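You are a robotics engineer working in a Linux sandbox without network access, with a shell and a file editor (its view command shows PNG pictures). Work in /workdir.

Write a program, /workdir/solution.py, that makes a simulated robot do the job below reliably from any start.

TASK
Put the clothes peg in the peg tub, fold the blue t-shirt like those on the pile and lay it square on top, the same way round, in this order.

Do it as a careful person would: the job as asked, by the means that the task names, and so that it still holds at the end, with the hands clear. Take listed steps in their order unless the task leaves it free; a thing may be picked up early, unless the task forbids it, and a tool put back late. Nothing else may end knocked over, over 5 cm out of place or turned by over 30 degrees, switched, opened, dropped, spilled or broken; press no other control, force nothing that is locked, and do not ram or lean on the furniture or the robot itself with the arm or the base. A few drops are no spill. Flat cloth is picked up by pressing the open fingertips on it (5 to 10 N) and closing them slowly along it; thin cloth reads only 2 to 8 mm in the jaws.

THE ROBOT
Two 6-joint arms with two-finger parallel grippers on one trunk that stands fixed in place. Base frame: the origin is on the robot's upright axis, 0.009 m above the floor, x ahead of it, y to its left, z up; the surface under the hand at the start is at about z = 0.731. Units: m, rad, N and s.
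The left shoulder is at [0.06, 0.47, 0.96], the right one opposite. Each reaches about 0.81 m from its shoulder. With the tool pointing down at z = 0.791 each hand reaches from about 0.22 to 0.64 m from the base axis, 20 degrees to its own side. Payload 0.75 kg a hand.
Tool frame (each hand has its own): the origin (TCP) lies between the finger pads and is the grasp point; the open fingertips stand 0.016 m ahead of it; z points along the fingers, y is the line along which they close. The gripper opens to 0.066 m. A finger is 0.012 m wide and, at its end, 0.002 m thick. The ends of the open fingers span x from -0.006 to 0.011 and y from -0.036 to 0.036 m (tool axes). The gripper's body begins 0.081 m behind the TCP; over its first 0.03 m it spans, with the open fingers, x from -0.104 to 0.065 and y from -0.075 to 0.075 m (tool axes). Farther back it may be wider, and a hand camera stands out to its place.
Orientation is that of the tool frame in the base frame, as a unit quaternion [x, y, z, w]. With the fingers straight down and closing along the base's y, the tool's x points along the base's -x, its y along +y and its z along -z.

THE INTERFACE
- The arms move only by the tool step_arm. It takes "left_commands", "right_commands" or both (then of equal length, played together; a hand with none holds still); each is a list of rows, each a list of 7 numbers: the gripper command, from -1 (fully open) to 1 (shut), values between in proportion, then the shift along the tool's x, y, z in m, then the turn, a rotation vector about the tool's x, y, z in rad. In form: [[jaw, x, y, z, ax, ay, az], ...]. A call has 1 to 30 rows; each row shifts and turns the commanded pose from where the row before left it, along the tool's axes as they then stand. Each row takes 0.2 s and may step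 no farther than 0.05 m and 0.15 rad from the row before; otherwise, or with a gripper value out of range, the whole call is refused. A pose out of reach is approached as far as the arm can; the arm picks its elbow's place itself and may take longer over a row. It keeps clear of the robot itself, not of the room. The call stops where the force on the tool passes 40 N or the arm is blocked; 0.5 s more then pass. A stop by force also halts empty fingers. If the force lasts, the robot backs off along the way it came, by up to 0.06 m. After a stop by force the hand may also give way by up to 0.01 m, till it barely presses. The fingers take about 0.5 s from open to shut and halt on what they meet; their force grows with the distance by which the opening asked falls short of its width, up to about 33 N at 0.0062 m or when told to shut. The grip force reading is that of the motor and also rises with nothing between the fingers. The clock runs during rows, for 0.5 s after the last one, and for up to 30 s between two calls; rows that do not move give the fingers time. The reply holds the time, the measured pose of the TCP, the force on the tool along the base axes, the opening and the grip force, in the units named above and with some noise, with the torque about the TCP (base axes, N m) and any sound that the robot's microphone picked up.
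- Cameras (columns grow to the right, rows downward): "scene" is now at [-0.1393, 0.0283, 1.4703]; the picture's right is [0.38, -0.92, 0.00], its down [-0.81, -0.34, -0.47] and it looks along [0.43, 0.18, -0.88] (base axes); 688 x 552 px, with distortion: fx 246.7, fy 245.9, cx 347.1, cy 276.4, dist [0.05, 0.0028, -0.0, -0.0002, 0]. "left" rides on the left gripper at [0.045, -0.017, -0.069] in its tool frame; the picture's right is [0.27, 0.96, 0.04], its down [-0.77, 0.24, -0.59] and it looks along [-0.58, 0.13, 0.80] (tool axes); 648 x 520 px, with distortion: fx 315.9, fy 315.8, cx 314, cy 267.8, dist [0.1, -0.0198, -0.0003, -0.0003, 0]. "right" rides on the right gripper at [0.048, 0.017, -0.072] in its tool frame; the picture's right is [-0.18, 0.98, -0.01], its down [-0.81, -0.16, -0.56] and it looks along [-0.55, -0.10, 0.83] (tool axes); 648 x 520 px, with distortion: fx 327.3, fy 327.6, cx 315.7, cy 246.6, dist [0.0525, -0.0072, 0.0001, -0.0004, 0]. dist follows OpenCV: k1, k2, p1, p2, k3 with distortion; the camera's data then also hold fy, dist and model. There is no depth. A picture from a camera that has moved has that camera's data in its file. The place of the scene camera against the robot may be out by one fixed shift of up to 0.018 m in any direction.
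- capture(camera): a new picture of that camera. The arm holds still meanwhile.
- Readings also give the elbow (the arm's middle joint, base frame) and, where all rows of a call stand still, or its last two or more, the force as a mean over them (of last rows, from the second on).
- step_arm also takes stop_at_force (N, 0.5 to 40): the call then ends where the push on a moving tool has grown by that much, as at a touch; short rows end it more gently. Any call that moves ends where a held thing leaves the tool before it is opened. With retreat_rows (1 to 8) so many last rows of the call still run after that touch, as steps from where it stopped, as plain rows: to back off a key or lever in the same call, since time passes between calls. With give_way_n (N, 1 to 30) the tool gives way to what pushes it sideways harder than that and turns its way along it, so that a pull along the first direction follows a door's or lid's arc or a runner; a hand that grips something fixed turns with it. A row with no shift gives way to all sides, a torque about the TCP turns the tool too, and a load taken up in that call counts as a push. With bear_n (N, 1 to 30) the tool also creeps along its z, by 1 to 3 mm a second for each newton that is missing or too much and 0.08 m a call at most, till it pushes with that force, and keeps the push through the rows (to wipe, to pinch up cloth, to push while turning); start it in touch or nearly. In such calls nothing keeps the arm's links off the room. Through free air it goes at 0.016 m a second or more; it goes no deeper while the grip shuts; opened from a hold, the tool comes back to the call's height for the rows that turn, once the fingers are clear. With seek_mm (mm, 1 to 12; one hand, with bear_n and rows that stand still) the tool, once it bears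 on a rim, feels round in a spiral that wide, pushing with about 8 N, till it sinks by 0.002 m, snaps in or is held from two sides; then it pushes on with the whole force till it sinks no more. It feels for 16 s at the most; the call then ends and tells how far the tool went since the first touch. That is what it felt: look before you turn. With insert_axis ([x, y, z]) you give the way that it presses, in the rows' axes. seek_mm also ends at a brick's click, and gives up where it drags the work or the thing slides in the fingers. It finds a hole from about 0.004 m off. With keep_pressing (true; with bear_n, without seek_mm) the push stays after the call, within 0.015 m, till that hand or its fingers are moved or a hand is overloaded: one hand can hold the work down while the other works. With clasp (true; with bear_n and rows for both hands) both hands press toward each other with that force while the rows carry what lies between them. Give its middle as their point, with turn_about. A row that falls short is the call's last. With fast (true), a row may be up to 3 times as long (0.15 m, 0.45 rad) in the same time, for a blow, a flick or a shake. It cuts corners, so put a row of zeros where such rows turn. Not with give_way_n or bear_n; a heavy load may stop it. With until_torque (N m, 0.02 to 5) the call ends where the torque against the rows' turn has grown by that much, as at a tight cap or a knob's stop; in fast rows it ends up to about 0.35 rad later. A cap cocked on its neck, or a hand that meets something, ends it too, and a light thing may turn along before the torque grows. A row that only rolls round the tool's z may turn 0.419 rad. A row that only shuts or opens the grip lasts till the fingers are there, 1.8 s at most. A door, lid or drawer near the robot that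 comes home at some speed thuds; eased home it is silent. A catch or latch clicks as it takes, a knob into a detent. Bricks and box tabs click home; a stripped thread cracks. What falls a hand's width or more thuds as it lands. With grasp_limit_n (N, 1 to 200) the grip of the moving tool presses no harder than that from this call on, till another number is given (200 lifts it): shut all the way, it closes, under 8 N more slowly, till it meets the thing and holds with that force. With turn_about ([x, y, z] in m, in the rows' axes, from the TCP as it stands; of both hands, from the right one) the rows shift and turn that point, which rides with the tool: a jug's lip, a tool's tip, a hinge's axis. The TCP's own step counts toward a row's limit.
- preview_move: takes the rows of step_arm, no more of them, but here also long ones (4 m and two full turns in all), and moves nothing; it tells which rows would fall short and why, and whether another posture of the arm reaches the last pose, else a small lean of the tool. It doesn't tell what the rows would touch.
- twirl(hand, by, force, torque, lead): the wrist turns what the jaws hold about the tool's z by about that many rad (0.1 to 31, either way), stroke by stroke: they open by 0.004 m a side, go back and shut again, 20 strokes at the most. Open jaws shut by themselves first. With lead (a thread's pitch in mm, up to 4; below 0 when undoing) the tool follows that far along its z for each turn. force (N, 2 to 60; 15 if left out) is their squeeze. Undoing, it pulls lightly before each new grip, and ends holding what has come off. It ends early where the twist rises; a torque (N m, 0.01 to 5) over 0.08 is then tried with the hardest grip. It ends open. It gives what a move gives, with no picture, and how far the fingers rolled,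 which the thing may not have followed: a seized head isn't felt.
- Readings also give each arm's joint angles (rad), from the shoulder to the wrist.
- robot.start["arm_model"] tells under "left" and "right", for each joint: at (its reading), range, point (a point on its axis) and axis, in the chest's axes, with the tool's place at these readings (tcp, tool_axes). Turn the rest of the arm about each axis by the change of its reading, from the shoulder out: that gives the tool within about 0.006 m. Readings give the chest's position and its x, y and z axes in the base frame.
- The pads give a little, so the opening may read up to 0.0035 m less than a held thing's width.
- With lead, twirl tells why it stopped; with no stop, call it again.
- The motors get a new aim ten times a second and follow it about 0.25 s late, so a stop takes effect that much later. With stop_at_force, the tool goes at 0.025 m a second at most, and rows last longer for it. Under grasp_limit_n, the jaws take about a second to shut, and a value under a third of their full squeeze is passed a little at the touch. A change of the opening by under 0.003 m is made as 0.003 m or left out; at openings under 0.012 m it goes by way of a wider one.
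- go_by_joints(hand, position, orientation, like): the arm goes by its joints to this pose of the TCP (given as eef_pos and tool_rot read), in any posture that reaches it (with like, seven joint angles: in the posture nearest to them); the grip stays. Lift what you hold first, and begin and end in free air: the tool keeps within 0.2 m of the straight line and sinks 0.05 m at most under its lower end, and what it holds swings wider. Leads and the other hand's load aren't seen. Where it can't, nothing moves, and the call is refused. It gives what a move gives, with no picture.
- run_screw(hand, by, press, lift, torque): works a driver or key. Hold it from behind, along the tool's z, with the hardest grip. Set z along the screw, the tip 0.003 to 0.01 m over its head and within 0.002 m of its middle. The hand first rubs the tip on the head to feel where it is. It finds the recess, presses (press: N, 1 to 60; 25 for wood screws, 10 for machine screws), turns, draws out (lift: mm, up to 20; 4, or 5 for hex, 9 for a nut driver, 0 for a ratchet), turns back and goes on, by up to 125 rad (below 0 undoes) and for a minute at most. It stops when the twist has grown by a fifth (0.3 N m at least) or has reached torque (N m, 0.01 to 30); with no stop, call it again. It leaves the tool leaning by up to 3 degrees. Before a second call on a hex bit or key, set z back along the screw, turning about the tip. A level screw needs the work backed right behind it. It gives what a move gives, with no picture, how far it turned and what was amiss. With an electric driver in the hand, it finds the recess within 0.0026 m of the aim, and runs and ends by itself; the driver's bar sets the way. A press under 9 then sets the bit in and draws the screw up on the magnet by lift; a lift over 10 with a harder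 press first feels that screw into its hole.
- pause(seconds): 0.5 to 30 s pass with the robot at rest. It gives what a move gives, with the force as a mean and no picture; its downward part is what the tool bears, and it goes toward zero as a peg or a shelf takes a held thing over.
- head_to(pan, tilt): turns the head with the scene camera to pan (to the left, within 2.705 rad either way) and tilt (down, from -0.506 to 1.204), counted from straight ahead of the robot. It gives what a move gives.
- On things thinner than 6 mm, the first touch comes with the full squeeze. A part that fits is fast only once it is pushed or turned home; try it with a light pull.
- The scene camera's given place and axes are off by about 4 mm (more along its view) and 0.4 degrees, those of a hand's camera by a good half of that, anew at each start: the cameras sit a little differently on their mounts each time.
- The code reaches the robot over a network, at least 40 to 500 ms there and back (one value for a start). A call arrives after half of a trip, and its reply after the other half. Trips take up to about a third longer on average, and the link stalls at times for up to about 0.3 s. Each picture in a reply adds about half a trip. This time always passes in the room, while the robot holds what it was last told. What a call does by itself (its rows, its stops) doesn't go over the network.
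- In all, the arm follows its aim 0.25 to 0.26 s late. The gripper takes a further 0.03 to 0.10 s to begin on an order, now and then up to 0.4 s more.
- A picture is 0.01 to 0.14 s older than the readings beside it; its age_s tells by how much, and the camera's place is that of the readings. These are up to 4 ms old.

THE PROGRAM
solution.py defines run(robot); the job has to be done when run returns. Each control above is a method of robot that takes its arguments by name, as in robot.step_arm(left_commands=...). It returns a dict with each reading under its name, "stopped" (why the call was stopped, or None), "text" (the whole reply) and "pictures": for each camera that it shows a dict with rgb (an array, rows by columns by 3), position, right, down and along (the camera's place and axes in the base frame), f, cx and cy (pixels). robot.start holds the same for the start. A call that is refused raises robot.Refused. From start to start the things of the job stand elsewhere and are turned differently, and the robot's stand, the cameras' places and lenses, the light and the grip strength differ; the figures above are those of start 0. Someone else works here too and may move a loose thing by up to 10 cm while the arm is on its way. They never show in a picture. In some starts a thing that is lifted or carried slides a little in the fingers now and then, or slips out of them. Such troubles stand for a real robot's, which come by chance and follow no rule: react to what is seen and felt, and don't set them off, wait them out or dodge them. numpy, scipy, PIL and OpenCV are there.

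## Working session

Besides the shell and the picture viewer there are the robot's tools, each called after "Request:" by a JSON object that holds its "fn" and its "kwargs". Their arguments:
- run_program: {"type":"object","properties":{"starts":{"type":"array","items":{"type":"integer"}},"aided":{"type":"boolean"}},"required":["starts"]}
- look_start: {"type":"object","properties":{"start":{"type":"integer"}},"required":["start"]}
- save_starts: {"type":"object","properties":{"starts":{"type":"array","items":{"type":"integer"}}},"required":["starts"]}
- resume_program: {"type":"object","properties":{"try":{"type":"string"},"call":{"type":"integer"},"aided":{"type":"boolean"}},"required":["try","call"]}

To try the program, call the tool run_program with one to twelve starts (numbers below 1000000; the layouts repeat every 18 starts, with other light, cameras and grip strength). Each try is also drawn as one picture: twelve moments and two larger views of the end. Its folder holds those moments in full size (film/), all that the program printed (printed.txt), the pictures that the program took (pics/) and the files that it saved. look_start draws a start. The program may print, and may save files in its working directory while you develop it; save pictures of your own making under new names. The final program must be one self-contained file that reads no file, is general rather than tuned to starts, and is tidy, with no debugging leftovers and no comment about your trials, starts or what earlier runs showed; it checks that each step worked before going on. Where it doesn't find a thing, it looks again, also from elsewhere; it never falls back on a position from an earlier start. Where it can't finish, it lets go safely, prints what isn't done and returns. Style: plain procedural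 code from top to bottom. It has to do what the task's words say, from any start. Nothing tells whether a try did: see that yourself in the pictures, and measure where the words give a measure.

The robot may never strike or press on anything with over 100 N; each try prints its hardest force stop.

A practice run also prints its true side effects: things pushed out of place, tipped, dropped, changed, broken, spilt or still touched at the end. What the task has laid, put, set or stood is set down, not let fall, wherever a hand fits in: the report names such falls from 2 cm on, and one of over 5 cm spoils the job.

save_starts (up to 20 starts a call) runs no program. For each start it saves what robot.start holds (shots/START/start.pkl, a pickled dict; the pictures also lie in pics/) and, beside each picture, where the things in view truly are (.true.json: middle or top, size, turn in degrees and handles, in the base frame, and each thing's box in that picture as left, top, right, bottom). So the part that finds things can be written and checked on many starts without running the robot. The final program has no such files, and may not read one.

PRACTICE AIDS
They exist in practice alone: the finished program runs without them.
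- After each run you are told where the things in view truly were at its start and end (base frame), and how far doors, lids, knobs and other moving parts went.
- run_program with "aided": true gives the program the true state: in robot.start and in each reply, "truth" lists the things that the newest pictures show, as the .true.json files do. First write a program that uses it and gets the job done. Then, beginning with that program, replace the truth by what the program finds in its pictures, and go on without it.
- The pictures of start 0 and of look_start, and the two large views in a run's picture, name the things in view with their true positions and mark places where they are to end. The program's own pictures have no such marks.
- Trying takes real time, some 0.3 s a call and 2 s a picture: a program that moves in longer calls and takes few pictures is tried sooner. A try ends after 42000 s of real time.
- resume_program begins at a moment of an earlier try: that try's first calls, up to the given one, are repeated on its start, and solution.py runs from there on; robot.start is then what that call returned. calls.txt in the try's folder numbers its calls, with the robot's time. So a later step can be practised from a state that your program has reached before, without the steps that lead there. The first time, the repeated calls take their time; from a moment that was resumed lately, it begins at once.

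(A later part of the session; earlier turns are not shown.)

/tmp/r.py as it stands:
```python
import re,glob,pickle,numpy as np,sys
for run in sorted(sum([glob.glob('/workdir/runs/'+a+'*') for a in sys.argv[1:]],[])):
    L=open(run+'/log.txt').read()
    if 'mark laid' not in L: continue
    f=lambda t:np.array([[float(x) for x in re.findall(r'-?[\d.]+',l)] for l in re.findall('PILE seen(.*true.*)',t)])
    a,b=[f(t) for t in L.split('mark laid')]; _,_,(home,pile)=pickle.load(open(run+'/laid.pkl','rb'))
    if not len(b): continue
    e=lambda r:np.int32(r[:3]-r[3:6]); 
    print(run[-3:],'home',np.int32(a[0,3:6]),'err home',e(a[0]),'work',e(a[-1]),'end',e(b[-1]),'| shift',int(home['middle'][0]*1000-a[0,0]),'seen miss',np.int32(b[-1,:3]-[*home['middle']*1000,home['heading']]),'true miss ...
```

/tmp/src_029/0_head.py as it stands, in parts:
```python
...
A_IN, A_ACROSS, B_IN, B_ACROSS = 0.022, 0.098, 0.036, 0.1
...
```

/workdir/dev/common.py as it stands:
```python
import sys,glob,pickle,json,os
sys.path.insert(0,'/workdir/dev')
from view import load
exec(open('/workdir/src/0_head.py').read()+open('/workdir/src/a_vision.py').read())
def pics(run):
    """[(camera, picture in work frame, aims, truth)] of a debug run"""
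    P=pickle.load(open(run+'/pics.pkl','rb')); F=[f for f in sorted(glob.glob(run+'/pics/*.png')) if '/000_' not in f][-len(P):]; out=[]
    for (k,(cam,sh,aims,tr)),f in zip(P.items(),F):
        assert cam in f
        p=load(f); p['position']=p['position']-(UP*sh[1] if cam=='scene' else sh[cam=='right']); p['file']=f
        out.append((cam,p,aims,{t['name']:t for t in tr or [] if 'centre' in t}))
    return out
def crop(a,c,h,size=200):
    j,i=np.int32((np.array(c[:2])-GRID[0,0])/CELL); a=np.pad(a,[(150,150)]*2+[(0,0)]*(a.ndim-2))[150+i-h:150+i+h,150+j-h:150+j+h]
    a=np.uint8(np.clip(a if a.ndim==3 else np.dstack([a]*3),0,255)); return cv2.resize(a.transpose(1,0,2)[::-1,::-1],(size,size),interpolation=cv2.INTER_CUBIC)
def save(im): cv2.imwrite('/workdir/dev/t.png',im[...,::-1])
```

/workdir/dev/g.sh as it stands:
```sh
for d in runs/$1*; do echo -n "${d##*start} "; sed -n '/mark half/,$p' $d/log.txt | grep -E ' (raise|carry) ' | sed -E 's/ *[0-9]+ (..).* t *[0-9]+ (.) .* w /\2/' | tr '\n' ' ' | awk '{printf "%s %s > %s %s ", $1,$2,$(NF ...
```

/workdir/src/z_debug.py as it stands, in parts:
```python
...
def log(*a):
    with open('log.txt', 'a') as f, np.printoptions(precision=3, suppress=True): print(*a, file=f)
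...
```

Request:
{"fn": "run_program", "kwargs": {"starts": [341,352,356,357,358,362,363,364,365,366,369,370], "aided": true}}

```text
start 341: the program ran to its end; ended at 350 s after 225 calls; force stops 0; side effects: none; picture: runs/031_start341/film.png
truly, at the start (base frame, m): clothes peg middle [0.574, -0.193, 0.755], turned 0.0 degrees; peg tub top [0.531, 0.345, 0.751], turned -101.0 degrees; blue t-shirt middle [0.429, 0.012, 0.75], its own corners (two of the hem, then the upper outer ends) [[0.668, -0.145, 0.748], [0.533, 0.052, 0.758], [0.312, 0.266, 0.749], [0.323, -0.239, 0.749]], the middle of its top edge [0.23, 0.011, 0.748], 98% lying open; oil bottle middle [0.334, 0.398, 0.799], turned -66.0 degrees; vinegar bottle middle [0.422, 0.408, 0.799], turned -111.0 degrees; shaker cap middle [0.244, 0.393, 0.756], turned -78.0 degrees; peg tub middle [0.531, 0.345, 0.767], turned -101.0 degrees; folded yellow t-shirt middle [0.441, -0.367, 0.778], turned -84.0 degrees; folded white t-shirt middle [0.441, -0.362, 0.757], turned -87.0 degrees; shaker cap middle [0.228, 0.489, 0.756], turned -98.0 degrees; red cap middle [0.541, 0.479, 0.757], turned -115.0 degrees; cruet stand middle [0.383, 0.575, 0.817], turned -99.0 degrees
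truly, at the end (base frame, m): clothes peg middle [0.533, 0.346, 0.759], turned 170.0 degrees; peg tub top [0.534, 0.345, 0.751], turned -101.0 degrees; blue t-shirt middle [0.444, -0.371, 0.8], its own corners (two of the hem, then the upper outer ends) [[0.541, -0.351, 0.79], [0.535, -0.412, 0.789], [0.485, -0.345, 0.789], [0.454, -0.415, 0.801]], the middle of its top edge [0.556, -0.363, 0.791], 29% lying open; vinegar bottle middle [0.422, 0.408, 0.799], turned -111.0 degrees; oil bottle middle [0.334, 0.398, 0.799], turned -66.0 degrees; folded yellow t-shirt middle [0.452, -0.362, 0.778], turned -94.0 degrees; folded white t-shirt middle [0.452, -0.365, 0.757], turned -93.0 degrees; red cap middle [0.541, 0.479, 0.757], turned -115.0 degrees; peg tub middle [0.534, 0.345, 0.767], turned -101.0 degrees; cruet leaflet middle [0.728, 0.663, 0.875], turned -89.0 degrees

start 352: the program ran to its end; ended at 357 s after 226 calls; force stops 0; side effects: none; picture: runs/031_start352/film.png
truly, at the start (base frame, m): clothes peg middle [0.481, -0.145, 0.749], turned -36.0 degrees; peg tub top [0.57, 0.334, 0.745], turned -81.0 degrees; blue t-shirt middle [0.435, 0.069, 0.744], its own corners (two of the hem, then the upper outer ends) [[0.66, -0.109, 0.743], [0.671, 0.224, 0.743], [0.327, 0.32, 0.743], [0.313, -0.063, 0.762]], the middle of its top edge [0.233, 0.069, 0.743], 100% lying open; oil bottle middle [0.34, 0.419, 0.797], turned -100.0 degrees; vinegar bottle middle [0.465, 0.495, 0.797], turned -93.0 degrees; peg tub middle [0.57, 0.334, 0.761], turned -81.0 degrees; shaker cap middle [0.254, 0.444, 0.751], turned -135.0 degrees; shaker cap middle [0.267, 0.551, 0.751], turned -95.0 degrees; pepper shaker middle [0.253, 0.612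, 0.769], turned -72.0 degrees; cruet stand middle [0.397, 0.637, 0.816], turned -97.0 degrees; red cap middle [0.541, 0.61, 0.752], turned -121.0 degrees; folded yellow t-shirt middle [0.45, -0.346, 0.772], turned -89.0 degrees; folded white t-shirt middle [0.448, -0.342, 0.751], turned -92.0 degrees
truly, at the end (base frame, m): clothes peg middle [0.572, 0.336, 0.753], turned -172.0 degrees; peg tub top [0.57, 0.334, 0.745], turned -81.0 degrees; blue t-shirt middle [0.428, -0.355, 0.797], its own corners (two of the hem, then the upper outer ends) [[0.525, -0.331, 0.784], [0.493, -0.358, 0.797], [0.439, -0.322, 0.783], [0.461, -0.39, 0.797]], the middle of its top edge [0.549, -0.375, 0.784], 28% lying open; vinegar bottle middle [0.465, 0.495, 0.797], turned -93.0 degrees; folded white t-shirt middle [0.453, -0.344, 0.751], turned -91.0 degrees; peg tub middle [0.57, 0.334, 0.761], turned -81.0 degrees

start 356: the program ran to its end; ended at 338 s after 200 calls; force stops 0; side effects: none; picture: runs/031_start356/film.png
truly, at the start (base frame, m): clothes peg middle [0.481, -0.272, 0.752], turned -9.0 degrees; peg tub top [0.555, 0.27, 0.747], turned -105.0 degrees; blue t-shirt middle [0.423, -0.048, 0.747], its own corners (two of the hem, then the upper outer ends) [[0.635, -0.234, 0.745], [0.67, 0.098, 0.745], [0.299, 0.167, 0.745], [0.28, -0.279, 0.746]], the middle of its top edge [0.228, -0.018, 0.745], 98% lying open; oil bottle middle [0.366, 0.331, 0.798], turned -41.0 degrees; folded yellow t-shirt middle [0.315, -0.41, 0.775], turned -106.0 degrees; folded white t-shirt middle [0.313, -0.411, 0.753], turned -108.0 degrees; shaker cap middle [0.289, 0.361, 0.753], turned -102.0 degrees; peg tub middle [0.555, 0.27, 0.763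], turned -105.0 degrees; vinegar bottle middle [0.528, 0.374, 0.798], turned -111.0 degrees; shaker cap middle [0.314, 0.466, 0.753], turned -110.0 degrees
truly, at the end (base frame, m): clothes peg middle [0.56, 0.274, 0.756], turned 173.0 degrees; peg tub top [0.56, 0.269, 0.747], turned -105.0 degrees; blue t-shirt middle [0.354, -0.423, 0.798], its own corners (two of the hem, then the upper outer ends) [[0.431, -0.401, 0.79], [0.418, -0.446, 0.789], [0.376, -0.385, 0.786], [0.389, -0.449, 0.795]], the middle of its top edge [0.475, -0.457, 0.786], 29% lying open; vinegar bottle middle [0.528, 0.374, 0.798], turned -111.0 degrees; red cap middle [0.576, 0.422, 0.754], turned -44.0 degrees; green cap middle [0.598, 0.514, 0.754], turned -111.0 degrees; peg tub middle [0.56, 0.269, 0.763], turned -105.0 degrees

start 357: the program ran to its end; ended at 350 s after 177 calls; force stops 0; side effects: none; picture: runs/031_start357/film.png
truly, at the start (base frame, m): clothes peg middle [0.478, -0.207, 0.741], turned -40.0 degrees; peg tub top [0.655, 0.264, 0.737], turned -119.0 degrees; blue t-shirt middle [0.417, 0.033, 0.737], its own corners (two of the hem, then the upper outer ends) [[0.633, -0.156, 0.735], [0.662, 0.176, 0.736], [0.323, 0.289, 0.735], [0.266, -0.108, 0.759]], the middle of its top edge [0.216, 0.044, 0.735], 100% lying open; folded yellow t-shirt middle [0.344, -0.365, 0.765], turned -91.0 degrees; folded white t-shirt middle [0.345, -0.361, 0.743], turned -94.0 degrees; oil bottle middle [0.345, 0.395, 0.789], turned -69.0 degrees; vinegar bottle middle [0.493, 0.453, 0.789], turned -141.0 degrees; shaker cap middle [0.245, 0.452, 0.743], turned -61.0 degrees; peg tub middle [0.655, 0.264, 0.753], turned -119.0 degrees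; shaker cap middle [0.294, 0.525, 0.743], turned -95.0 degrees
truly, at the end (base frame, m): clothes peg middle [0.646, 0.267, 0.745], turned 152.0 degrees; peg tub top [0.654, 0.265, 0.737], turned -119.0 degrees; blue t-shirt middle [0.34, -0.367, 0.789], its own corners (two of the hem, then the upper outer ends) [[0.429, -0.354, 0.776], [0.433, -0.397, 0.776], [0.389, -0.334, 0.776], [0.35, -0.411, 0.799]], the middle of its top edge [0.456, -0.363, 0.776], 28% lying open; folded yellow t-shirt middle [0.345, -0.365, 0.765], turned -92.0 degrees; folded white t-shirt middle [0.348, -0.363, 0.743], turned -92.0 degrees; peg tub middle [0.654, 0.265, 0.753], turned -119.0 degrees

start 358: the program ran to its end; ended at 381 s after 226 calls; force stops 0; side effects: none; picture: runs/031_start358/film.png
truly, at the start (base frame, m): clothes peg middle [0.557, -0.142, 0.741], turned 7.0 degrees; peg tub top [0.534, 0.378, 0.737], turned -54.0 degrees; blue t-shirt middle [0.433, 0.049, 0.735], its own corners (two of the hem, then the upper outer ends) [[0.668, -0.113, 0.735], [0.541, 0.128, 0.751], [0.319, 0.301, 0.735], [0.321, -0.203, 0.736]], the middle of its top edge [0.233, 0.049, 0.735], 100% lying open; oil bottle middle [0.33, 0.399, 0.785], turned -108.0 degrees; peg tub middle [0.534, 0.378, 0.754], turned -54.0 degrees; vinegar bottle middle [0.465, 0.475, 0.785], turned -64.0 degrees; shaker cap middle [0.258, 0.444, 0.742], turned -117.0 degrees; folded yellow t-shirt middle [0.451, -0.335, 0.764], turned -85.0 degrees; shaker cap middle [0.227, 0.545, 0.742], turned -36.0 degrees; folded white t-shirt middle [0.451, -0.329, 0.743], turned -88.0 degrees; cruet stand middle [0.379, 0.61, 0.803], turned -75.0 degrees; pepper shaker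 middle [0.227, 0.615, 0.759], turned -119.0 degrees
truly, at the end (base frame, m): clothes peg middle [0.534, 0.374, 0.746], turned -144.0 degrees; peg tub top [0.536, 0.378, 0.737], turned -54.0 degrees; blue t-shirt middle [0.46, -0.344, 0.788], its own corners (two of the hem, then the upper outer ends) [[0.545, -0.316, 0.776], [0.543, -0.35, 0.779], [0.494, -0.311, 0.775], [0.467, -0.381, 0.785]], the middle of its top edge [0.577, -0.347, 0.776], 28% lying open; vinegar bottle middle [0.465, 0.475, 0.785], turned -64.0 degrees; red cap middle [0.532, 0.517, 0.743], turned -55.0 degrees; folded white t-shirt middle [0.469, -0.334, 0.743], turned -91.0 degrees; peg tub middle [0.536, 0.378, 0.754], turned -54.0 degrees

start 362: the program ran to its end; ended at 319 s after 210 calls; force stops 0; side effects: none; picture: runs/031_start362/film.png
truly, at the start (base frame, m): clothes peg middle [0.546, -0.133, 0.743], turned 3.0 degrees; peg tub top [0.541, 0.366, 0.739], turned -102.0 degrees; blue t-shirt middle [0.438, 0.065, 0.737], its own corners (two of the hem, then the upper outer ends) [[0.673, -0.096, 0.737], [0.666, 0.236, 0.737], [0.318, 0.315, 0.738], [0.328, -0.189, 0.738]], the middle of its top edge [0.235, 0.061, 0.737], 100% lying open; peg tub middle [0.541, 0.366, 0.754], turned -102.0 degrees; vinegar bottle middle [0.465, 0.481, 0.79], turned -73.0 degrees; oil bottle middle [0.385, 0.476, 0.79], turned -104.0 degrees; folded yellow t-shirt middle [0.37, -0.349, 0.766], turned -97.0 degrees; folded white t-shirt middle [0.368, -0.352, 0.745], turned -100.0 degrees; shaker cap middle [0.246, 0.43, 0.745], turned -131.0 degrees; red cap middle [0.538, 0.557, 0.746], turned -97.0 degrees; cruet stand middle [0.378, 0.609, 0.809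], turned -89.0 degrees; green cap middle [0.527, 0.627, 0.746], turned -91.0 degrees; shaker cap middle [0.225, 0.555, 0.745], turned -72.0 degrees
truly, at the end (base frame, m): clothes peg middle [0.537, 0.371, 0.747], turned 169.0 degrees; peg tub top [0.542, 0.365, 0.739], turned -102.0 degrees; blue t-shirt middle [0.367, -0.351, 0.793], its own corners (two of the hem, then the upper outer ends) [[0.453, -0.357, 0.778], [0.451, -0.402, 0.778], [0.419, -0.326, 0.777], [0.365, -0.397, 0.802]], the middle of its top edge [0.482, -0.374, 0.778], 28% lying open; vinegar bottle middle [0.465, 0.481, 0.79], turned -73.0 degrees; folded yellow t-shirt middle [0.377, -0.352, 0.766], turned -102.0 degrees; folded white t-shirt middle [0.375, -0.355, 0.745], turned -104.0 degrees; red cap middle [0.538, 0.557, 0.746], turned -97.0 degrees; peg tub middle [0.542, 0.365, 0.754], turned -102.0 degrees; cruet leaflet middle [0.734, 0.711, 0.867], turned -89.0 degrees

start 363: the program ran to its end; ended at 323 s after 174 calls; force stops 0; side effects: none; picture: runs/031_start363/film.png
truly, at the start (base frame, m): clothes peg middle [0.485, -0.141, 0.743], turned -14.0 degrees; peg tub top [0.563, 0.371, 0.739], turned -56.0 degrees; blue t-shirt middle [0.428, 0.075, 0.739], its own corners (two of the hem, then the upper outer ends) [[0.664, -0.081, 0.737], [0.643, 0.25, 0.737], [0.29, 0.312, 0.737], [0.368, -0.065, 0.763]], the middle of its top edge [0.224, 0.053, 0.737], 94% lying open; vinegar bottle middle [0.426, 0.437, 0.786], turned -137.0 degrees; oil bottle middle [0.339, 0.437, 0.786], turned -117.0 degrees; peg tub middle [0.563, 0.371, 0.755], turned -56.0 degrees; shaker cap middle [0.233, 0.454, 0.744], turned -75.0 degrees; folded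 yellow t-shirt middle [0.405, -0.332, 0.766], turned -72.0 degrees; red cap middle [0.471, 0.603, 0.745], turned -105.0 degrees; folded white t-shirt middle [0.403, -0.323, 0.745], turned -75.0 degrees; shaker cap middle [0.237, 0.524, 0.744], turned -95.0 degrees; cruet stand middle [0.351, 0.621, 0.803], turned -66.0 degrees; pepper shaker middle [0.238, 0.615, 0.761], turned -68.0 degrees; green cap middle [0.458, 0.693, 0.745], turned -96.0 degrees
truly, at the end (base frame, m): clothes peg middle [0.562, 0.376, 0.747], turned -146.0 degrees; peg tub top [0.565, 0.372, 0.739], turned -57.0 degrees; blue t-shirt middle [0.395, -0.339, 0.791], its own corners (two of the hem, then the upper outer ends) [[0.464, -0.301, 0.778], [0.465, -0.331, 0.781], [0.425, -0.288, 0.778], [0.429, -0.37, 0.787]], the middle of its top edge [0.516, -0.303, 0.778], 30% lying open; vinegar bottle middle [0.426, 0.437, 0.786], turned -137.0 degrees; cruet stand middle [0.351, 0.621, 0.803], turned -66.0 degrees; red cap middle [0.471, 0.603, 0.745], turned -105.0 degrees; folded yellow t-shirt middle [0.409, -0.331, 0.766], turned -74.0 degrees; folded white t-shirt middle [0.411, -0.326, 0.745], turned -75.0 degrees; peg tub middle [0.565, 0.372, 0.755], turned -57.0 degrees; cruet leaflet middle [0.699, 0.727, 0.872], turned -87.0 degrees

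start 364: the program ran to its end; ended at 378 s after 233 calls; force stops 0; side effects: none; picture: runs/031_start364/film.png
truly, at the start (base frame, m): clothes peg middle [0.592, -0.2, 0.746], turned -7.0 degrees; peg tub top [0.566, 0.3, 0.742], turned -87.0 degrees; blue t-shirt middle [0.417, 0.041, 0.741], its own corners (two of the hem, then the upper outer ends) [[0.644, -0.13, 0.74], [0.652, 0.202, 0.741], [0.308, 0.265, 0.746], [0.295, -0.207, 0.741]], the middle of its top edge [0.215, 0.048, 0.74], 100% lying open; peg tub middle [0.566, 0.3, 0.758], turned -87.0 degrees; vinegar bottle middle [0.375, 0.447, 0.788], turned -32.0 degrees; oil bottle middle [0.304, 0.463, 0.788], turned -53.0 degrees; shaker cap middle [0.25, 0.414, 0.747], turned -47.0 degrees; red cap middle [0.542, 0.523, 0.748], turned -49.0 degrees; shaker cap middle [0.23, 0.499, 0.747], turned -134.0 degrees; green cap middle [0.522, 0.578, 0.748], turned -40.0 degrees; cruet stand middle [0.415, 0.597, 0.804], turned -127.0 degrees; folded yellow t-shirt middle [0.38, -0.334, 0.77], turned -100.0 degrees; pepper shaker middle [0.238, 0.577, 0.763], turned -132.0 degrees; folded white t-shirt middle [0.378, -0.336, 0.748], turned -103.0 degrees
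truly, at the end (base frame, m): clothes peg middle [0.56, 0.295, 0.75], turned -180.0 degrees; peg tub top [0.566, 0.3, 0.742], turned -87.0 degrees; blue t-shirt middle [0.351, -0.318, 0.793], its own corners (two of the hem, then the upper outer ends) [[0.441, -0.293, 0.786], [0.4, -0.33, 0.781], [0.337, -0.305, 0.781], [0.358, -0.338, 0.797]], the middle of its top edge [0.464, -0.362, 0.782], 30% lying open; folded yellow t-shirt middle [0.383, -0.337, 0.77], turned -101.0 degrees; red cap middle [0.542, 0.523, 0.748], turned -49.0 degrees; peg tub middle [0.566, 0.3, 0.758], turned -87.0 degrees; cruet leaflet middle [0.743, 0.674, 0.872], turned -91.0 degrees
Not done: folding the t-shirt neatly onto the pile (the folded t-shirt does not lie square on the pile).

start 365: the program ran to its end; ended at 332 s after 222 calls; force stops 0; side effects: none; picture: runs/031_start365/film.png
truly, at the start (base frame, m): clothes peg middle [0.441, -0.191, 0.742], turned -42.0 degrees; peg tub top [0.654, 0.258, 0.737], turned -93.0 degrees; blue t-shirt middle [0.434, 0.04, 0.737], its own corners (two of the hem, then the upper outer ends) [[0.646, -0.152, 0.735], [0.675, 0.18, 0.736], [0.337, 0.294, 0.736], [0.269, -0.148, 0.735]], the middle of its top edge [0.285, 0.085, 0.745], 95% lying open; vinegar bottle middle [0.472, 0.387, 0.786], turned -61.0 degrees; oil bottle middle [0.375, 0.422, 0.786], turned -102.0 degrees; folded yellow t-shirt middle [0.377, -0.36, 0.765], turned -99.0 degrees; shaker cap middle [0.262, 0.411, 0.743], turned -105.0 degrees; folded white t-shirt middle [0.375, -0.361, 0.744], turned -101.0 degrees; peg tub middle [0.654, 0.258, 0.752], turned -93.0 degrees; shaker cap middle [0.267, 0.51, 0.743], turned -81.0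 degrees
truly, at the end (base frame, m): clothes peg middle [0.663, 0.264, 0.746], turned 178.0 degrees; peg tub top [0.656, 0.258, 0.737], turned -94.0 degrees; blue t-shirt middle [0.38, -0.367, 0.789], its own corners (two of the hem, then the upper outer ends) [[0.469, -0.36, 0.777], [0.452, -0.4, 0.779], [0.431, -0.336, 0.776], [0.391, -0.404, 0.791]], the middle of its top edge [0.496, -0.388, 0.777], 28% lying open; folded white t-shirt middle [0.392, -0.366, 0.744], turned -102.0 degrees

start 366: the program ran to its end; ended at 133 s after 104 calls; force stops 0; side effects: none; picture: runs/031_start366/film.png
truly, at the start (base frame, m): clothes peg middle [0.554, -0.206, 0.743], turned 8.0 degrees; peg tub top [0.588, 0.268, 0.738], turned -111.0 degrees; blue t-shirt middle [0.446, 0.02, 0.736], its own corners (two of the hem, then the upper outer ends) [[0.664, -0.163, 0.736], [0.689, 0.169, 0.736], [0.351, 0.281, 0.737], [0.312, -0.222, 0.737]], the middle of its top edge [0.243, 0.036, 0.736], 100% lying open; oil bottle middle [0.404, 0.397, 0.788], turned -90.0 degrees; vinegar bottle middle [0.507, 0.378, 0.788], turned -96.0 degrees; shaker cap middle [0.282, 0.401, 0.744], turned -75.0 degrees; peg tub middle [0.588, 0.268, 0.754], turned -111.0 degrees; folded yellow t-shirt middle [0.366, -0.365, 0.765], turned -94.0 degrees; folded white t-shirt middle [0.364, -0.362, 0.744], turned -97.0 degrees; red cap middle [0.531, 0.445, 0.745], turned -39.0 degrees; shaker cap middle [0.3, 0.518, 0.744], turned -109.0 degrees
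truly, at the end (base frame, m): clothes peg middle [0.411, 0.504, 0.768], turned -157.0 degrees; blue t-shirt middle [0.447, 0.021, 0.736], its own corners (two of the hem, then the upper outer ends) [[0.663, -0.163, 0.737], [0.689, 0.168, 0.739], [0.351, 0.279, 0.737], [0.312, -0.219, 0.737]], the middle of its top edge [0.248, 0.038, 0.736], 100% lying open; folded yellow t-shirt middle [0.366, -0.365, 0.765], turned -94.0 degrees; folded white t-shirt middle [0.364, -0.362, 0.744], turned -97.0 degrees
Not done: putting the peg in the tub and folding the t-shirt neatly onto the pile (an arm could not go its way).

start 369: the program ran to its end; ended at 375 s after 249 calls; force stops 0; side effects: none; picture: runs/031_start369/film.png
truly, at the start (base frame, m): clothes peg middle [0.447, -0.157, 0.743], turned 21.0 degrees; peg tub top [0.397, 0.354, 0.738], turned -85.0 degrees; blue t-shirt middle [0.411, 0.063, 0.737], its own corners (two of the hem, then the upper outer ends) [[0.641, -0.106, 0.736], [0.636, 0.227, 0.737], [0.288, 0.306, 0.736], [0.382, -0.036, 0.765]], the middle of its top edge [0.207, 0.051, 0.736], 96% lying open; vinegar bottle middle [0.437, 0.467, 0.786], turned -110.0 degrees; peg tub middle [0.397, 0.354, 0.755], turned -85.0 degrees; oil bottle middle [0.346, 0.473, 0.786], turned -85.0 degrees; red cap middle [0.477, 0.609, 0.745], turned -94.0 degrees; shaker cap middle [0.208, 0.463, 0.744], turned -98.0 degrees; cruet stand middle [0.342, 0.616, 0.804], turned -95.0 degrees; folded yellow t-shirt middle [0.429, -0.324, 0.766], turned -92.0 degrees; green cap middle [0.462, 0.693, 0.745], turned -108.0 degrees; pepper shaker middle [0.208, 0.594, 0.761], turned -98.0 degrees; folded white t-shirt middle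 [0.427, -0.324, 0.744], turned -94.0 degrees
truly, at the end (base frame, m): clothes peg middle [0.398, 0.351, 0.747], turned -167.0 degrees; peg tub top [0.397, 0.354, 0.738], turned -85.0 degrees; blue t-shirt middle [0.443, -0.329, 0.79], its own corners (two of the hem, then the upper outer ends) [[0.528, -0.28, 0.777], [0.527, -0.363, 0.777], [0.493, -0.303, 0.777], [0.473, -0.345, 0.788]], the middle of its top edge [0.562, -0.326, 0.774], 30% lying open; oil bottle middle [0.346, 0.473, 0.786], turned -85.0 degrees; vinegar bottle middle [0.437, 0.467, 0.786], turned -110.0 degrees; cruet stand middle [0.342, 0.616, 0.804], turned -95.0 degrees; peg tub middle [0.397, 0.354, 0.755], turned -85.0 degrees; folded yellow t-shirt middle [0.443, -0.325, 0.766], turned -90.0 degrees; green cap middle [0.462, 0.693, 0.745], turned -108.0 degrees; cruet leaflet middle [0.699, 0.704, 0.869], turned -88.0 degrees

start 370: the program ran to its end; ended at 418 s after 243 calls; force stops 0; side effects: none; picture: runs/031_start370/film.png
truly, at the start (base frame, m): clothes peg middle [0.481, -0.145, 0.749], turned -36.0 degrees; peg tub top [0.57, 0.335, 0.745], turned -81.0 degrees; blue t-shirt middle [0.435, 0.069, 0.744], its own corners (two of the hem, then the upper outer ends) [[0.66, -0.108, 0.743], [0.671, 0.224, 0.743], [0.327, 0.32, 0.743], [0.313, -0.063, 0.762]], the middle of its top edge [0.233, 0.069, 0.743], 100% lying open; oil bottle middle [0.34, 0.419, 0.797], turned -100.0 degrees; shaker cap middle [0.254, 0.444, 0.751], turned -135.0 degrees; peg tub middle [0.57, 0.335, 0.761], turned -81.0 degrees
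truly, at the end (base frame, m): clothes peg middle [0.561, 0.333, 0.753], turned -170.0 degrees; peg tub top [0.569, 0.334, 0.745], turned -81.0 degrees; blue t-shirt middle [0.437, -0.348, 0.797], its own corners (two of the hem, then the upper outer ends) [[0.542, -0.314, 0.784], [0.497, -0.38, 0.784], [0.447, -0.312, 0.783], [0.458, -0.376, 0.794]], the middle of its top edge [0.557, -0.369, 0.784], 27% lying open; vinegar bottle middle [0.465, 0.495, 0.797], turned -93.0 degrees; folded yellow t-shirt middle [0.453, -0.348, 0.772], turned -95.0 degrees; folded white t-shirt middle [0.451, -0.35, 0.751], turned -95.0 degrees; red cap middle [0.541, 0.61, 0.752], turned -121.0 degrees; peg tub middle [0.569, 0.334, 0.761], turned -81.0 degrees
```

```bash
cd /workdir; python3 dev/m.py 031; bash dev/g.sh 031; tail -22 runs/031_start366/log.txt | cut -c1-200; python3 /tmp/r.py 031 | sed 's/err home.*|//'; cp /tmp/r.py dev/r.py; grep -h "^edges" runs/031*/log.txt | tr '\n' ' '
```

```text
341 R [ -93 -100 -101] L [70 78 82] N [ -37 -103 -103] F [105  99 101] pr [-2147483648 -2147483648] fill 68 top 43 neck [103, 6] ++
352 R [ -92  -98 -100] L [79 85 83] N [-135 -119 -108] F [94 93 97] pr [-43 -15] fill 86 top 42 neck [97, -28] +-
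356 R [-105  -98  -95] L [87 80 91] N [-105 -108 -111] F [115 110 105] pr [-33 -18] fill 91 top 48 neck [116, -10] -+
357 R [-74 -88 -99] L [89 91 88] N [ -99 -101 -105] F [112 103 110] pr [-30  -3] fill 87 top 44 neck [111, 6] ++
358 R [-93 -98 -99] L [80 85 87] N [-112 -114 -110] F [116 111 102] pr [-23 -21] fill 93 top 46 neck [105, -12] +-
362 R [ -72  -86 -102] L [94 94 86] N [ -88  -96 -110] F [108 110 110] pr [-21  -3] fill 86 top 63 neck [106, 2] -+
363 R [ -95 -101 -104] L [91 93 84] N [-111 -109 -116] F [115 105 118] pr [-34  -6] fill 89 top 53 neck [111, -3] ++
364 R [-91 -86 -85] L [124 114  99] N [-137 -134 -129] F [83 94 97] pr [-50  18] fill 87 top 48 neck [87, 101] +-
365 R [-90 -98 -98] L [89 91 86] N [-106 -112 -118] F [109 106 102] pr [-23  -6] fill 90 top 54 neck [106, -4] -+
/workdir/runs/031_start366 no lay
369 R [ -73 -101 -105] L [ 92 101 106] N [-90 -90 -91] F [112 107 112] pr [-22  -1] fill 89 top 69 neck [119, 1] +-
370 R [-102  -99 -100] L [85 97 94] N [ -97 -100  -97] F [ 98 100 108] pr [-36   9] fill 89 top 58 neck [106, -13] -+
mean [        -89         -96         -99          89          92          90
        -101        -108        -109         106         104         106
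 -2147483648 -2147483648          87          52] 
sd   [         11           6           5          13          10           7
          25          12          10          10           6           6
 -2147483648 -2147483648           6           8]
341 l7.2 r7.2 > l6.8 r6.8 6/3 9/6 12/13 12/21 9/9 10/7 13/10 
352 l7.5 r7.0 > l7.0 r7.0 6/8 8/11 9/11 9/13 9/12 9/10 10/11 
356 l6.7 r6.4 > l6.2 r6.0 6/9 7/10 9/15 8/20 6/11 6/9 8/11 
357 l6.0 r6.8 > l5.7 r6.2 6/7 8/8 10/11 11/14 10/13 10/13 10/13 
358 l6.4 r6.8 > l6.4 r6.4 6/6 8/8 10/9 11/10 13/13 13/13 13/13 
362 l7.1 r6.9 > l6.9 r6.7 6/11 7/11 7/11 8/11 9/14 8/12 9/13 
363 l6.5 r7.0 > l6.1 r6.9 6/3 9/5 12/10 13/15 13/11 13/9 14/10 
364 l6.5 r5.8 > l6.1 r4.3 6/7 8/7 10/7 12/12 12/13 13/12 13/11 
365 l6.9 r6.9 > l6.6 r6.3 6/6 9/7 11/13 11/20 8/11 9/8 11/9 
366 
369 l5.7 r6.2 > l6.2 r6.2 6/9 8/9 9/12 10/17 8/12 9/9 10/11 
370 l6.0 r5.1 > l5.7 r6.9 6/10 7/12 7/13 8/14 7/13 7/11 8/10 
 93 !      t107 r [536, 153, 118] e [-237, -277, -50] ln0 Fz 0.2 mx-0.00 w 0.0
    ! drawn in right [ 0.758  0.394  0.184 36.475  0.     0.   ]
    ! drawn in right [ 0.742  0.358  0.2   35.016  0.     0.   ]
    ! drawn in right [ 0.723  0.316  0.202 33.349  0.     0.   ]
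    ! drawn in right [ 0.705  0.275  0.205 31.681  0.     0.   ]
    ! drawn in right [ 0.687  0.234  0.207 30.014  0.     0.   ]
    ! drawn in right [ 0.669  0.192  0.21  28.346  0.     0.   ]
    ! drawn in right [ 0.651  0.151  0.212 26.679  0.     0.   ]
    ! drawn in right [ 0.633  0.11   0.214 25.012  0.     0.   ]
    ! drawn in right [ 0.758  0.394  0.184 36.475  0.     0.   ]
    ! drawn in right [ 0.758  0.394  0.184 36.475  0.     0.   ]
    ! 94 right hand short: row 1 (row 1: joint 2 at its end (1 is at the shoulder); short by 0.037 m and 0.14 rad)
    ! drawn in right [ 0.758  0.394  0.184 36.475  0.     0.   ]
 94 !      t108 r [536, 153, 118] e [-222, -241, -66] ln0 Fz 0.1 mx-0.01 w 0.0
FAILED an arm could not go its way
    ! 95 right hand short: row 3 (row 3: the arm is stretched; short by 0.004 m and 0.035 rad)
 95 !      t109 r [521, 144, 74] e [-15, -9, -76] ln70 Fz -2.5 mx-0.02 w 0.0
    ! 96 right hand short: row 1 (row 1: the arm is stretched; short by 0.046 m and 0.122 rad)
 96 !      t110 r [521, 143, 77] e [-4, 31, -85] ln51 Fz -3.5 mx-0.02 w 0.0
    ! 98 stopped in row 7 (left hand): the force on the tool changed by as much as was asked; the commanded pose now lies on the row's line, as far along as the tool got
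 98 !      t126 l [361, 510, 42] e [0, 0, 30] ln0 Fz 0.9 mx0.01 w 3.2
end wall 255
341 home [ 441 -367    6]  shift 0 seen miss [17  6  2] true miss [ 11   5 -10] white [ 0 -8  4] 3
352 home [ 450 -346    1]  shift -1 seen miss [ 1  2 -2] true miss [ 4  2 -2] white [ 1 -4  3] 4
356 home [ 315 -410  -16]  shift 20 seen miss [25 -8  1] true miss [50 -4  1] white [-2 -3  1] 3
357 home [ 344 -365   -1]  shift 0 seen miss [ 1  0 -1] true miss [ 1  0 -1] white [ 2 -2  3] 3
358 home [ 451 -335    5]  shift 0 seen miss [20  1 -5] true miss [21  2 -6] white [-3 -7  3] 5
362 home [ 370 -349   -7]  shift 0 seen miss [ 6 -2 -7] true miss [ 7 -3 -5] white [0 0 1] 3
363 home [ 405 -332   18]  shift 0 seen miss [ 0 -1  1] true miss [ 4  1 -2] white [ 4 -4  2] 3
364 home [ 380 -334  -10]  shift 0 seen miss [ 2 -1 -2] true miss [ 16 131  10] white [ -15 -129  -11] 3
365 home [ 377 -360   -9]  shift 0 seen miss [17 -1 -3] true miss [17 -1 -3] white [ 0 -4  2] 3
369 home [ 429 -324   -2]  shift 0 seen miss [ 9 -1  3] true miss [14 -1  2] white [-2  2  1] 4
370 home [ 450 -346    1]  shift 0 seen miss [ 2 -1 -4] true miss [ 3 -2 -6] white [ 0 -6  3] 4
edges [[-102, -101], [104, 83]] edges [[-133, -99], [106, 85]] edges [[-110, -103], [114, 93]] edges [[-103, -98], [111, 91]] edges [[-114, -99], [113, 86]] edges [[-108, -100], [110, 94]] edges [[-114, -102], [119, 92]] edges [[-136, -90], [97, 121]] edges [[-115, -98], [106, 90]] edges [[-95, -104], [112, 105]] edges [[-99, -102], [109, 96]] /workdir/dev/m.py:14: RuntimeWarning: Mean of empty slice.
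  o=(tint(v,RED,BLUE)>.25)&m; pr=turned(GRID[o].mean(0)-pile['middle'],-pile['heading'])*1000
numpy/_core/_methods.py:136: RuntimeWarning: invalid value encountered in divide
  ret = um.true_divide(
/workdir/dev/m.py:15: RuntimeWarning: invalid value encountered in cast
  row=np.r_[sides[:,0],sides[:,1],ends[:,0],ends[:,1],pr,fill*100,top]; D.append((run,var,row)); r=np.int32(row.round())
/workdir/dev/m.py:20: RuntimeWarning: invalid value encountered in cast
  A=np.array([d[2] for d in D]); print('mean',np.int32(A.mean(0).round()),'\nsd  ',np.int32(A.std(0).round())); pickle.dump(D,open('/tmp/m.pkl','wb'))
```

View /workdir/dev/t.png

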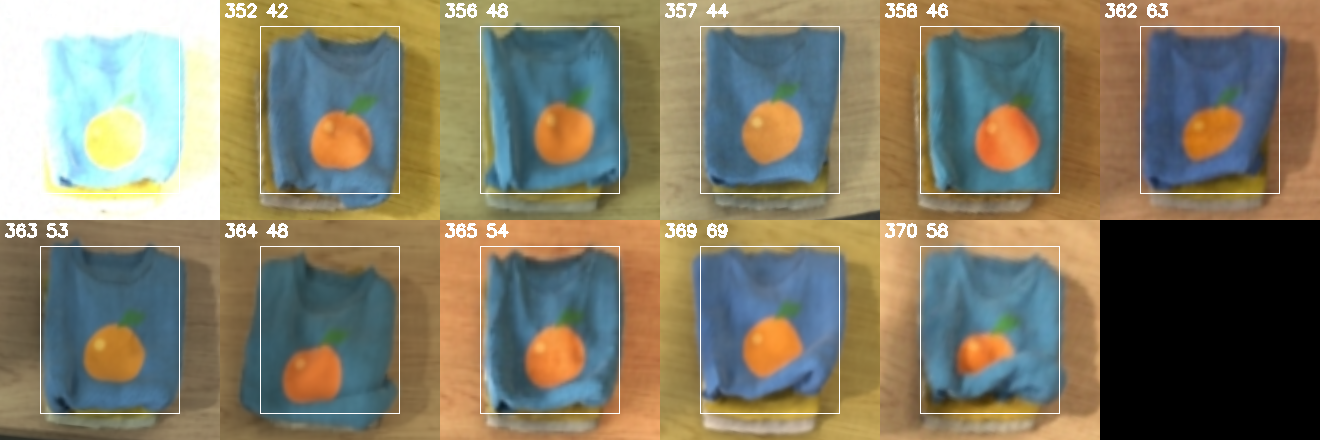

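```bash
cd /workdir
grep -v "drawn in" runs/031_start366/log.txt | sed -n '6,32p' | cut -c1-170; python3 - <<'E'
import re,glob,numpy as np
for b in ('027','028'):
    V=[]
    for f in sorted(glob.glob(f'/workdir/runs/{b}*/log.txt')):
        v=eval(re.search('variant (.*)',open(f).read())[1]); V.append(v['SIDE_FOLD_PATH'])
    print(b,{k:x for k,x in v.items() if k!='SIDE_FOLD_PATH'}); print(np.c_[np.mean(V,0),np.std(V,0)].round(3).tolist())
E
```

```text
inside None [4, 12]
peg right [ 0.529 -0.205  0.045  8.208  0.     0.   ] {'middle': array([ 0.54 , -0.208]), 'heading': np.float64(9.523920114014174)}
 44 peg    t 51 r [544, -210, 6] e [4, -1, 1] ln0 Fz 0.0 mx0.01 w 16.3
 45 peg up t 52 r [543, -210, 71] e [2, -2, -4] ln0 Fz -0.4 mx-0.00 w 16.3
peg left [  0.465  -0.002   0.045 -93.355  -0.878 -14.974] {'middle': array([0.466, 0.012]), 'heading': np.float64(79.30606158615907)}
peg left [   0.466    0.012    0.045 -100.694   -2.598  -13.757] {'middle': array([0.465, 0.017]), 'heading': np.float64(79.78927492580675)}
 58 peg    t 70 l [465, 14, 14] e [0, -2, 6] ln11 Fz 0.7 mx-0.01 w 3.3
 59 peg up t 71 l [463, 15, 76] e [-2, -2, -2] ln12 Fz -1.0 mx0.02 w 3.3
    ! 64 right hand short: row 7 (row 7: joint 2 at its end (1 is at the shoulder); short by 0.036 m and 0.122 rad)
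 64 !      t 83 r [537, 153, 118] e [-186, -256, -2] ln0 Fz 0.5 mx-0.01 w 66.0
    ! 65 right hand short: row 1 (row 1: joint 2 at its end (1 is at the shoulder); short by 0.044 m and 0.14 rad)
 65 !      t 84 r [537, 153, 118] e [-201, -293, 3] ln0 Fz 0.4 mx-0.02 w 66.0
    ! 66 right hand short: row 1 (row 1: joint 2 at its end (1 is at the shoulder); short by 0.049 m and 0.157 rad)
 66 !      t 84 r [537, 153, 118] e [-215, -330, 8] ln0 Fz 0.5 mx-0.01 w 66.0
    ! 67 right hand short: row 1 (row 1: joint 2 at its end (1 is at the shoulder); short by 0.044 m and 0.122 rad)
 67 !      t 85 r [536, 153, 119] e [-216, -329, 41] ln0 Fz 0.8 mx-0.05 w 66.0
    ! 68 right hand short: row 1 (row 1: joint 2 at its end (1 is at the shoulder); short by 0.045 m and 0.14 rad)
 68 !      t 86 r [536, 153, 119] e [-216, -329, 74] ln0 Fz 0.2 mx0.00 w 66.0
peg right [ 0.752  0.482  0.045 19.69   0.     0.   ] {'middle': array([0.777, 0.544]), 'heading': np.float64(50.47105669761294)}
    ! 70 right hand short: row 1 (row 1: joint 2 at its end (1 is at the shoulder); short by 0.045 m and 0.14 rad)
 70 !      t 87 r [536, 153, 119] e [-221, -341, 74] ln0 Fz 1.1 mx-0.03 w 66.0
    ! 71 right hand short: row 1 (row 1: joint 2 at its end (1 is at the shoulder); short by 0.047 m and 0.14 rad)
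 71 !      t 88 r [536, 153, 119] e [-226, -354, 74] ln0 Fz 0.9 mx-0.00 w 66.0
    ! 72 right hand short: row 1 (row 1: joint 2 at its end (1 is at the shoulder); short by 0.049 m and 0.14 rad)
 72 !      t 89 r [536, 153, 119] e [-231, -366, 74] ln0 Fz 0.1 mx-0.03 w 66.0
    ! 73 right hand short: row 1 (row 1: joint 2 at its end (1 is at the shoulder); short by 0.045 m and 0.122 rad)
 73 !      t 90 r [536, 153, 119] e [-236, -378, 74] ln0 Fz 0.4 mx-0.05 w 66.0
027 {'U': [-1, -1, -1, -1, -1, -1, -1, -1], 'STRETCH': np.float64(0.002), 'B_IN': np.float64(0.04), 'B_ACROSS': np.float64(0.09999999999999999)}
[[-0.02, 0.075, 0.37, 3.0, 6.5, 0.0, 0.0, 0.0, 0.0, 3.5], [-0.02, 0.06, 0.32, 3.0, 6.5, 0.0, 0.0, 0.0, 0.0, 3.5], [-0.001, -0.035, 0.225, 4.0, 6.5, 0.008, 0.0, 0.0, 0.0, 3.5], [-0.003, -0.124, 0.162, 6.0, 9.5, 0.015, 0.0, 0.012, 0.0, 4.5], [-0.001, -0.046, 0.143, 4.0, 7.6, 0.008, 0.0, 0.012, 0.0, 3.6], [-0.002, 0.022, 0.082, 2.0, 4.275, 0.0, 0.0, 0.012, 0.0, 2.025], [-0.002, 0.058, 0.028, 2.0, 0.0, 0.0, 0.0, 0.0, 0.0, 0.0]]
028 {'U': [1, 1, 1, 1, 1, 1, 1, 1, 1], 'STRETCH': np.float64(0.01), 'B_IN': np.float64(0.052)}
[[-0.024, 0.075, 0.37, 3.0, 5.0, 0.009, 0.0, 0.0, 0.0, 3.0], [-0.024, 0.06, 0.32, 3.0, 5.0, 0.009, 0.0, 0.0, 0.0, 3.0], [0.001, -0.035, 0.225, 4.0, 5.0, 0.003, 0.0, 0.0, 0.0, 3.0], [0.008, -0.121, 0.177, 6.0, 11.5, 0.007, 0.007, 0.009, 0.0, 4.5], [0.001, -0.046, 0.153, 4.0, 9.2, 0.003, 0.0, 0.01, 0.0, 3.6], [-0.007, 0.022, 0.092, 2.0, 5.175, 0.0, 0.0, 0.01, 0.0, 2.025], [-0.007, 0.059, 0.028, 2.0, 0.0, 0.0, 0.0, 0.0, 0.0, 0.0]]
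```

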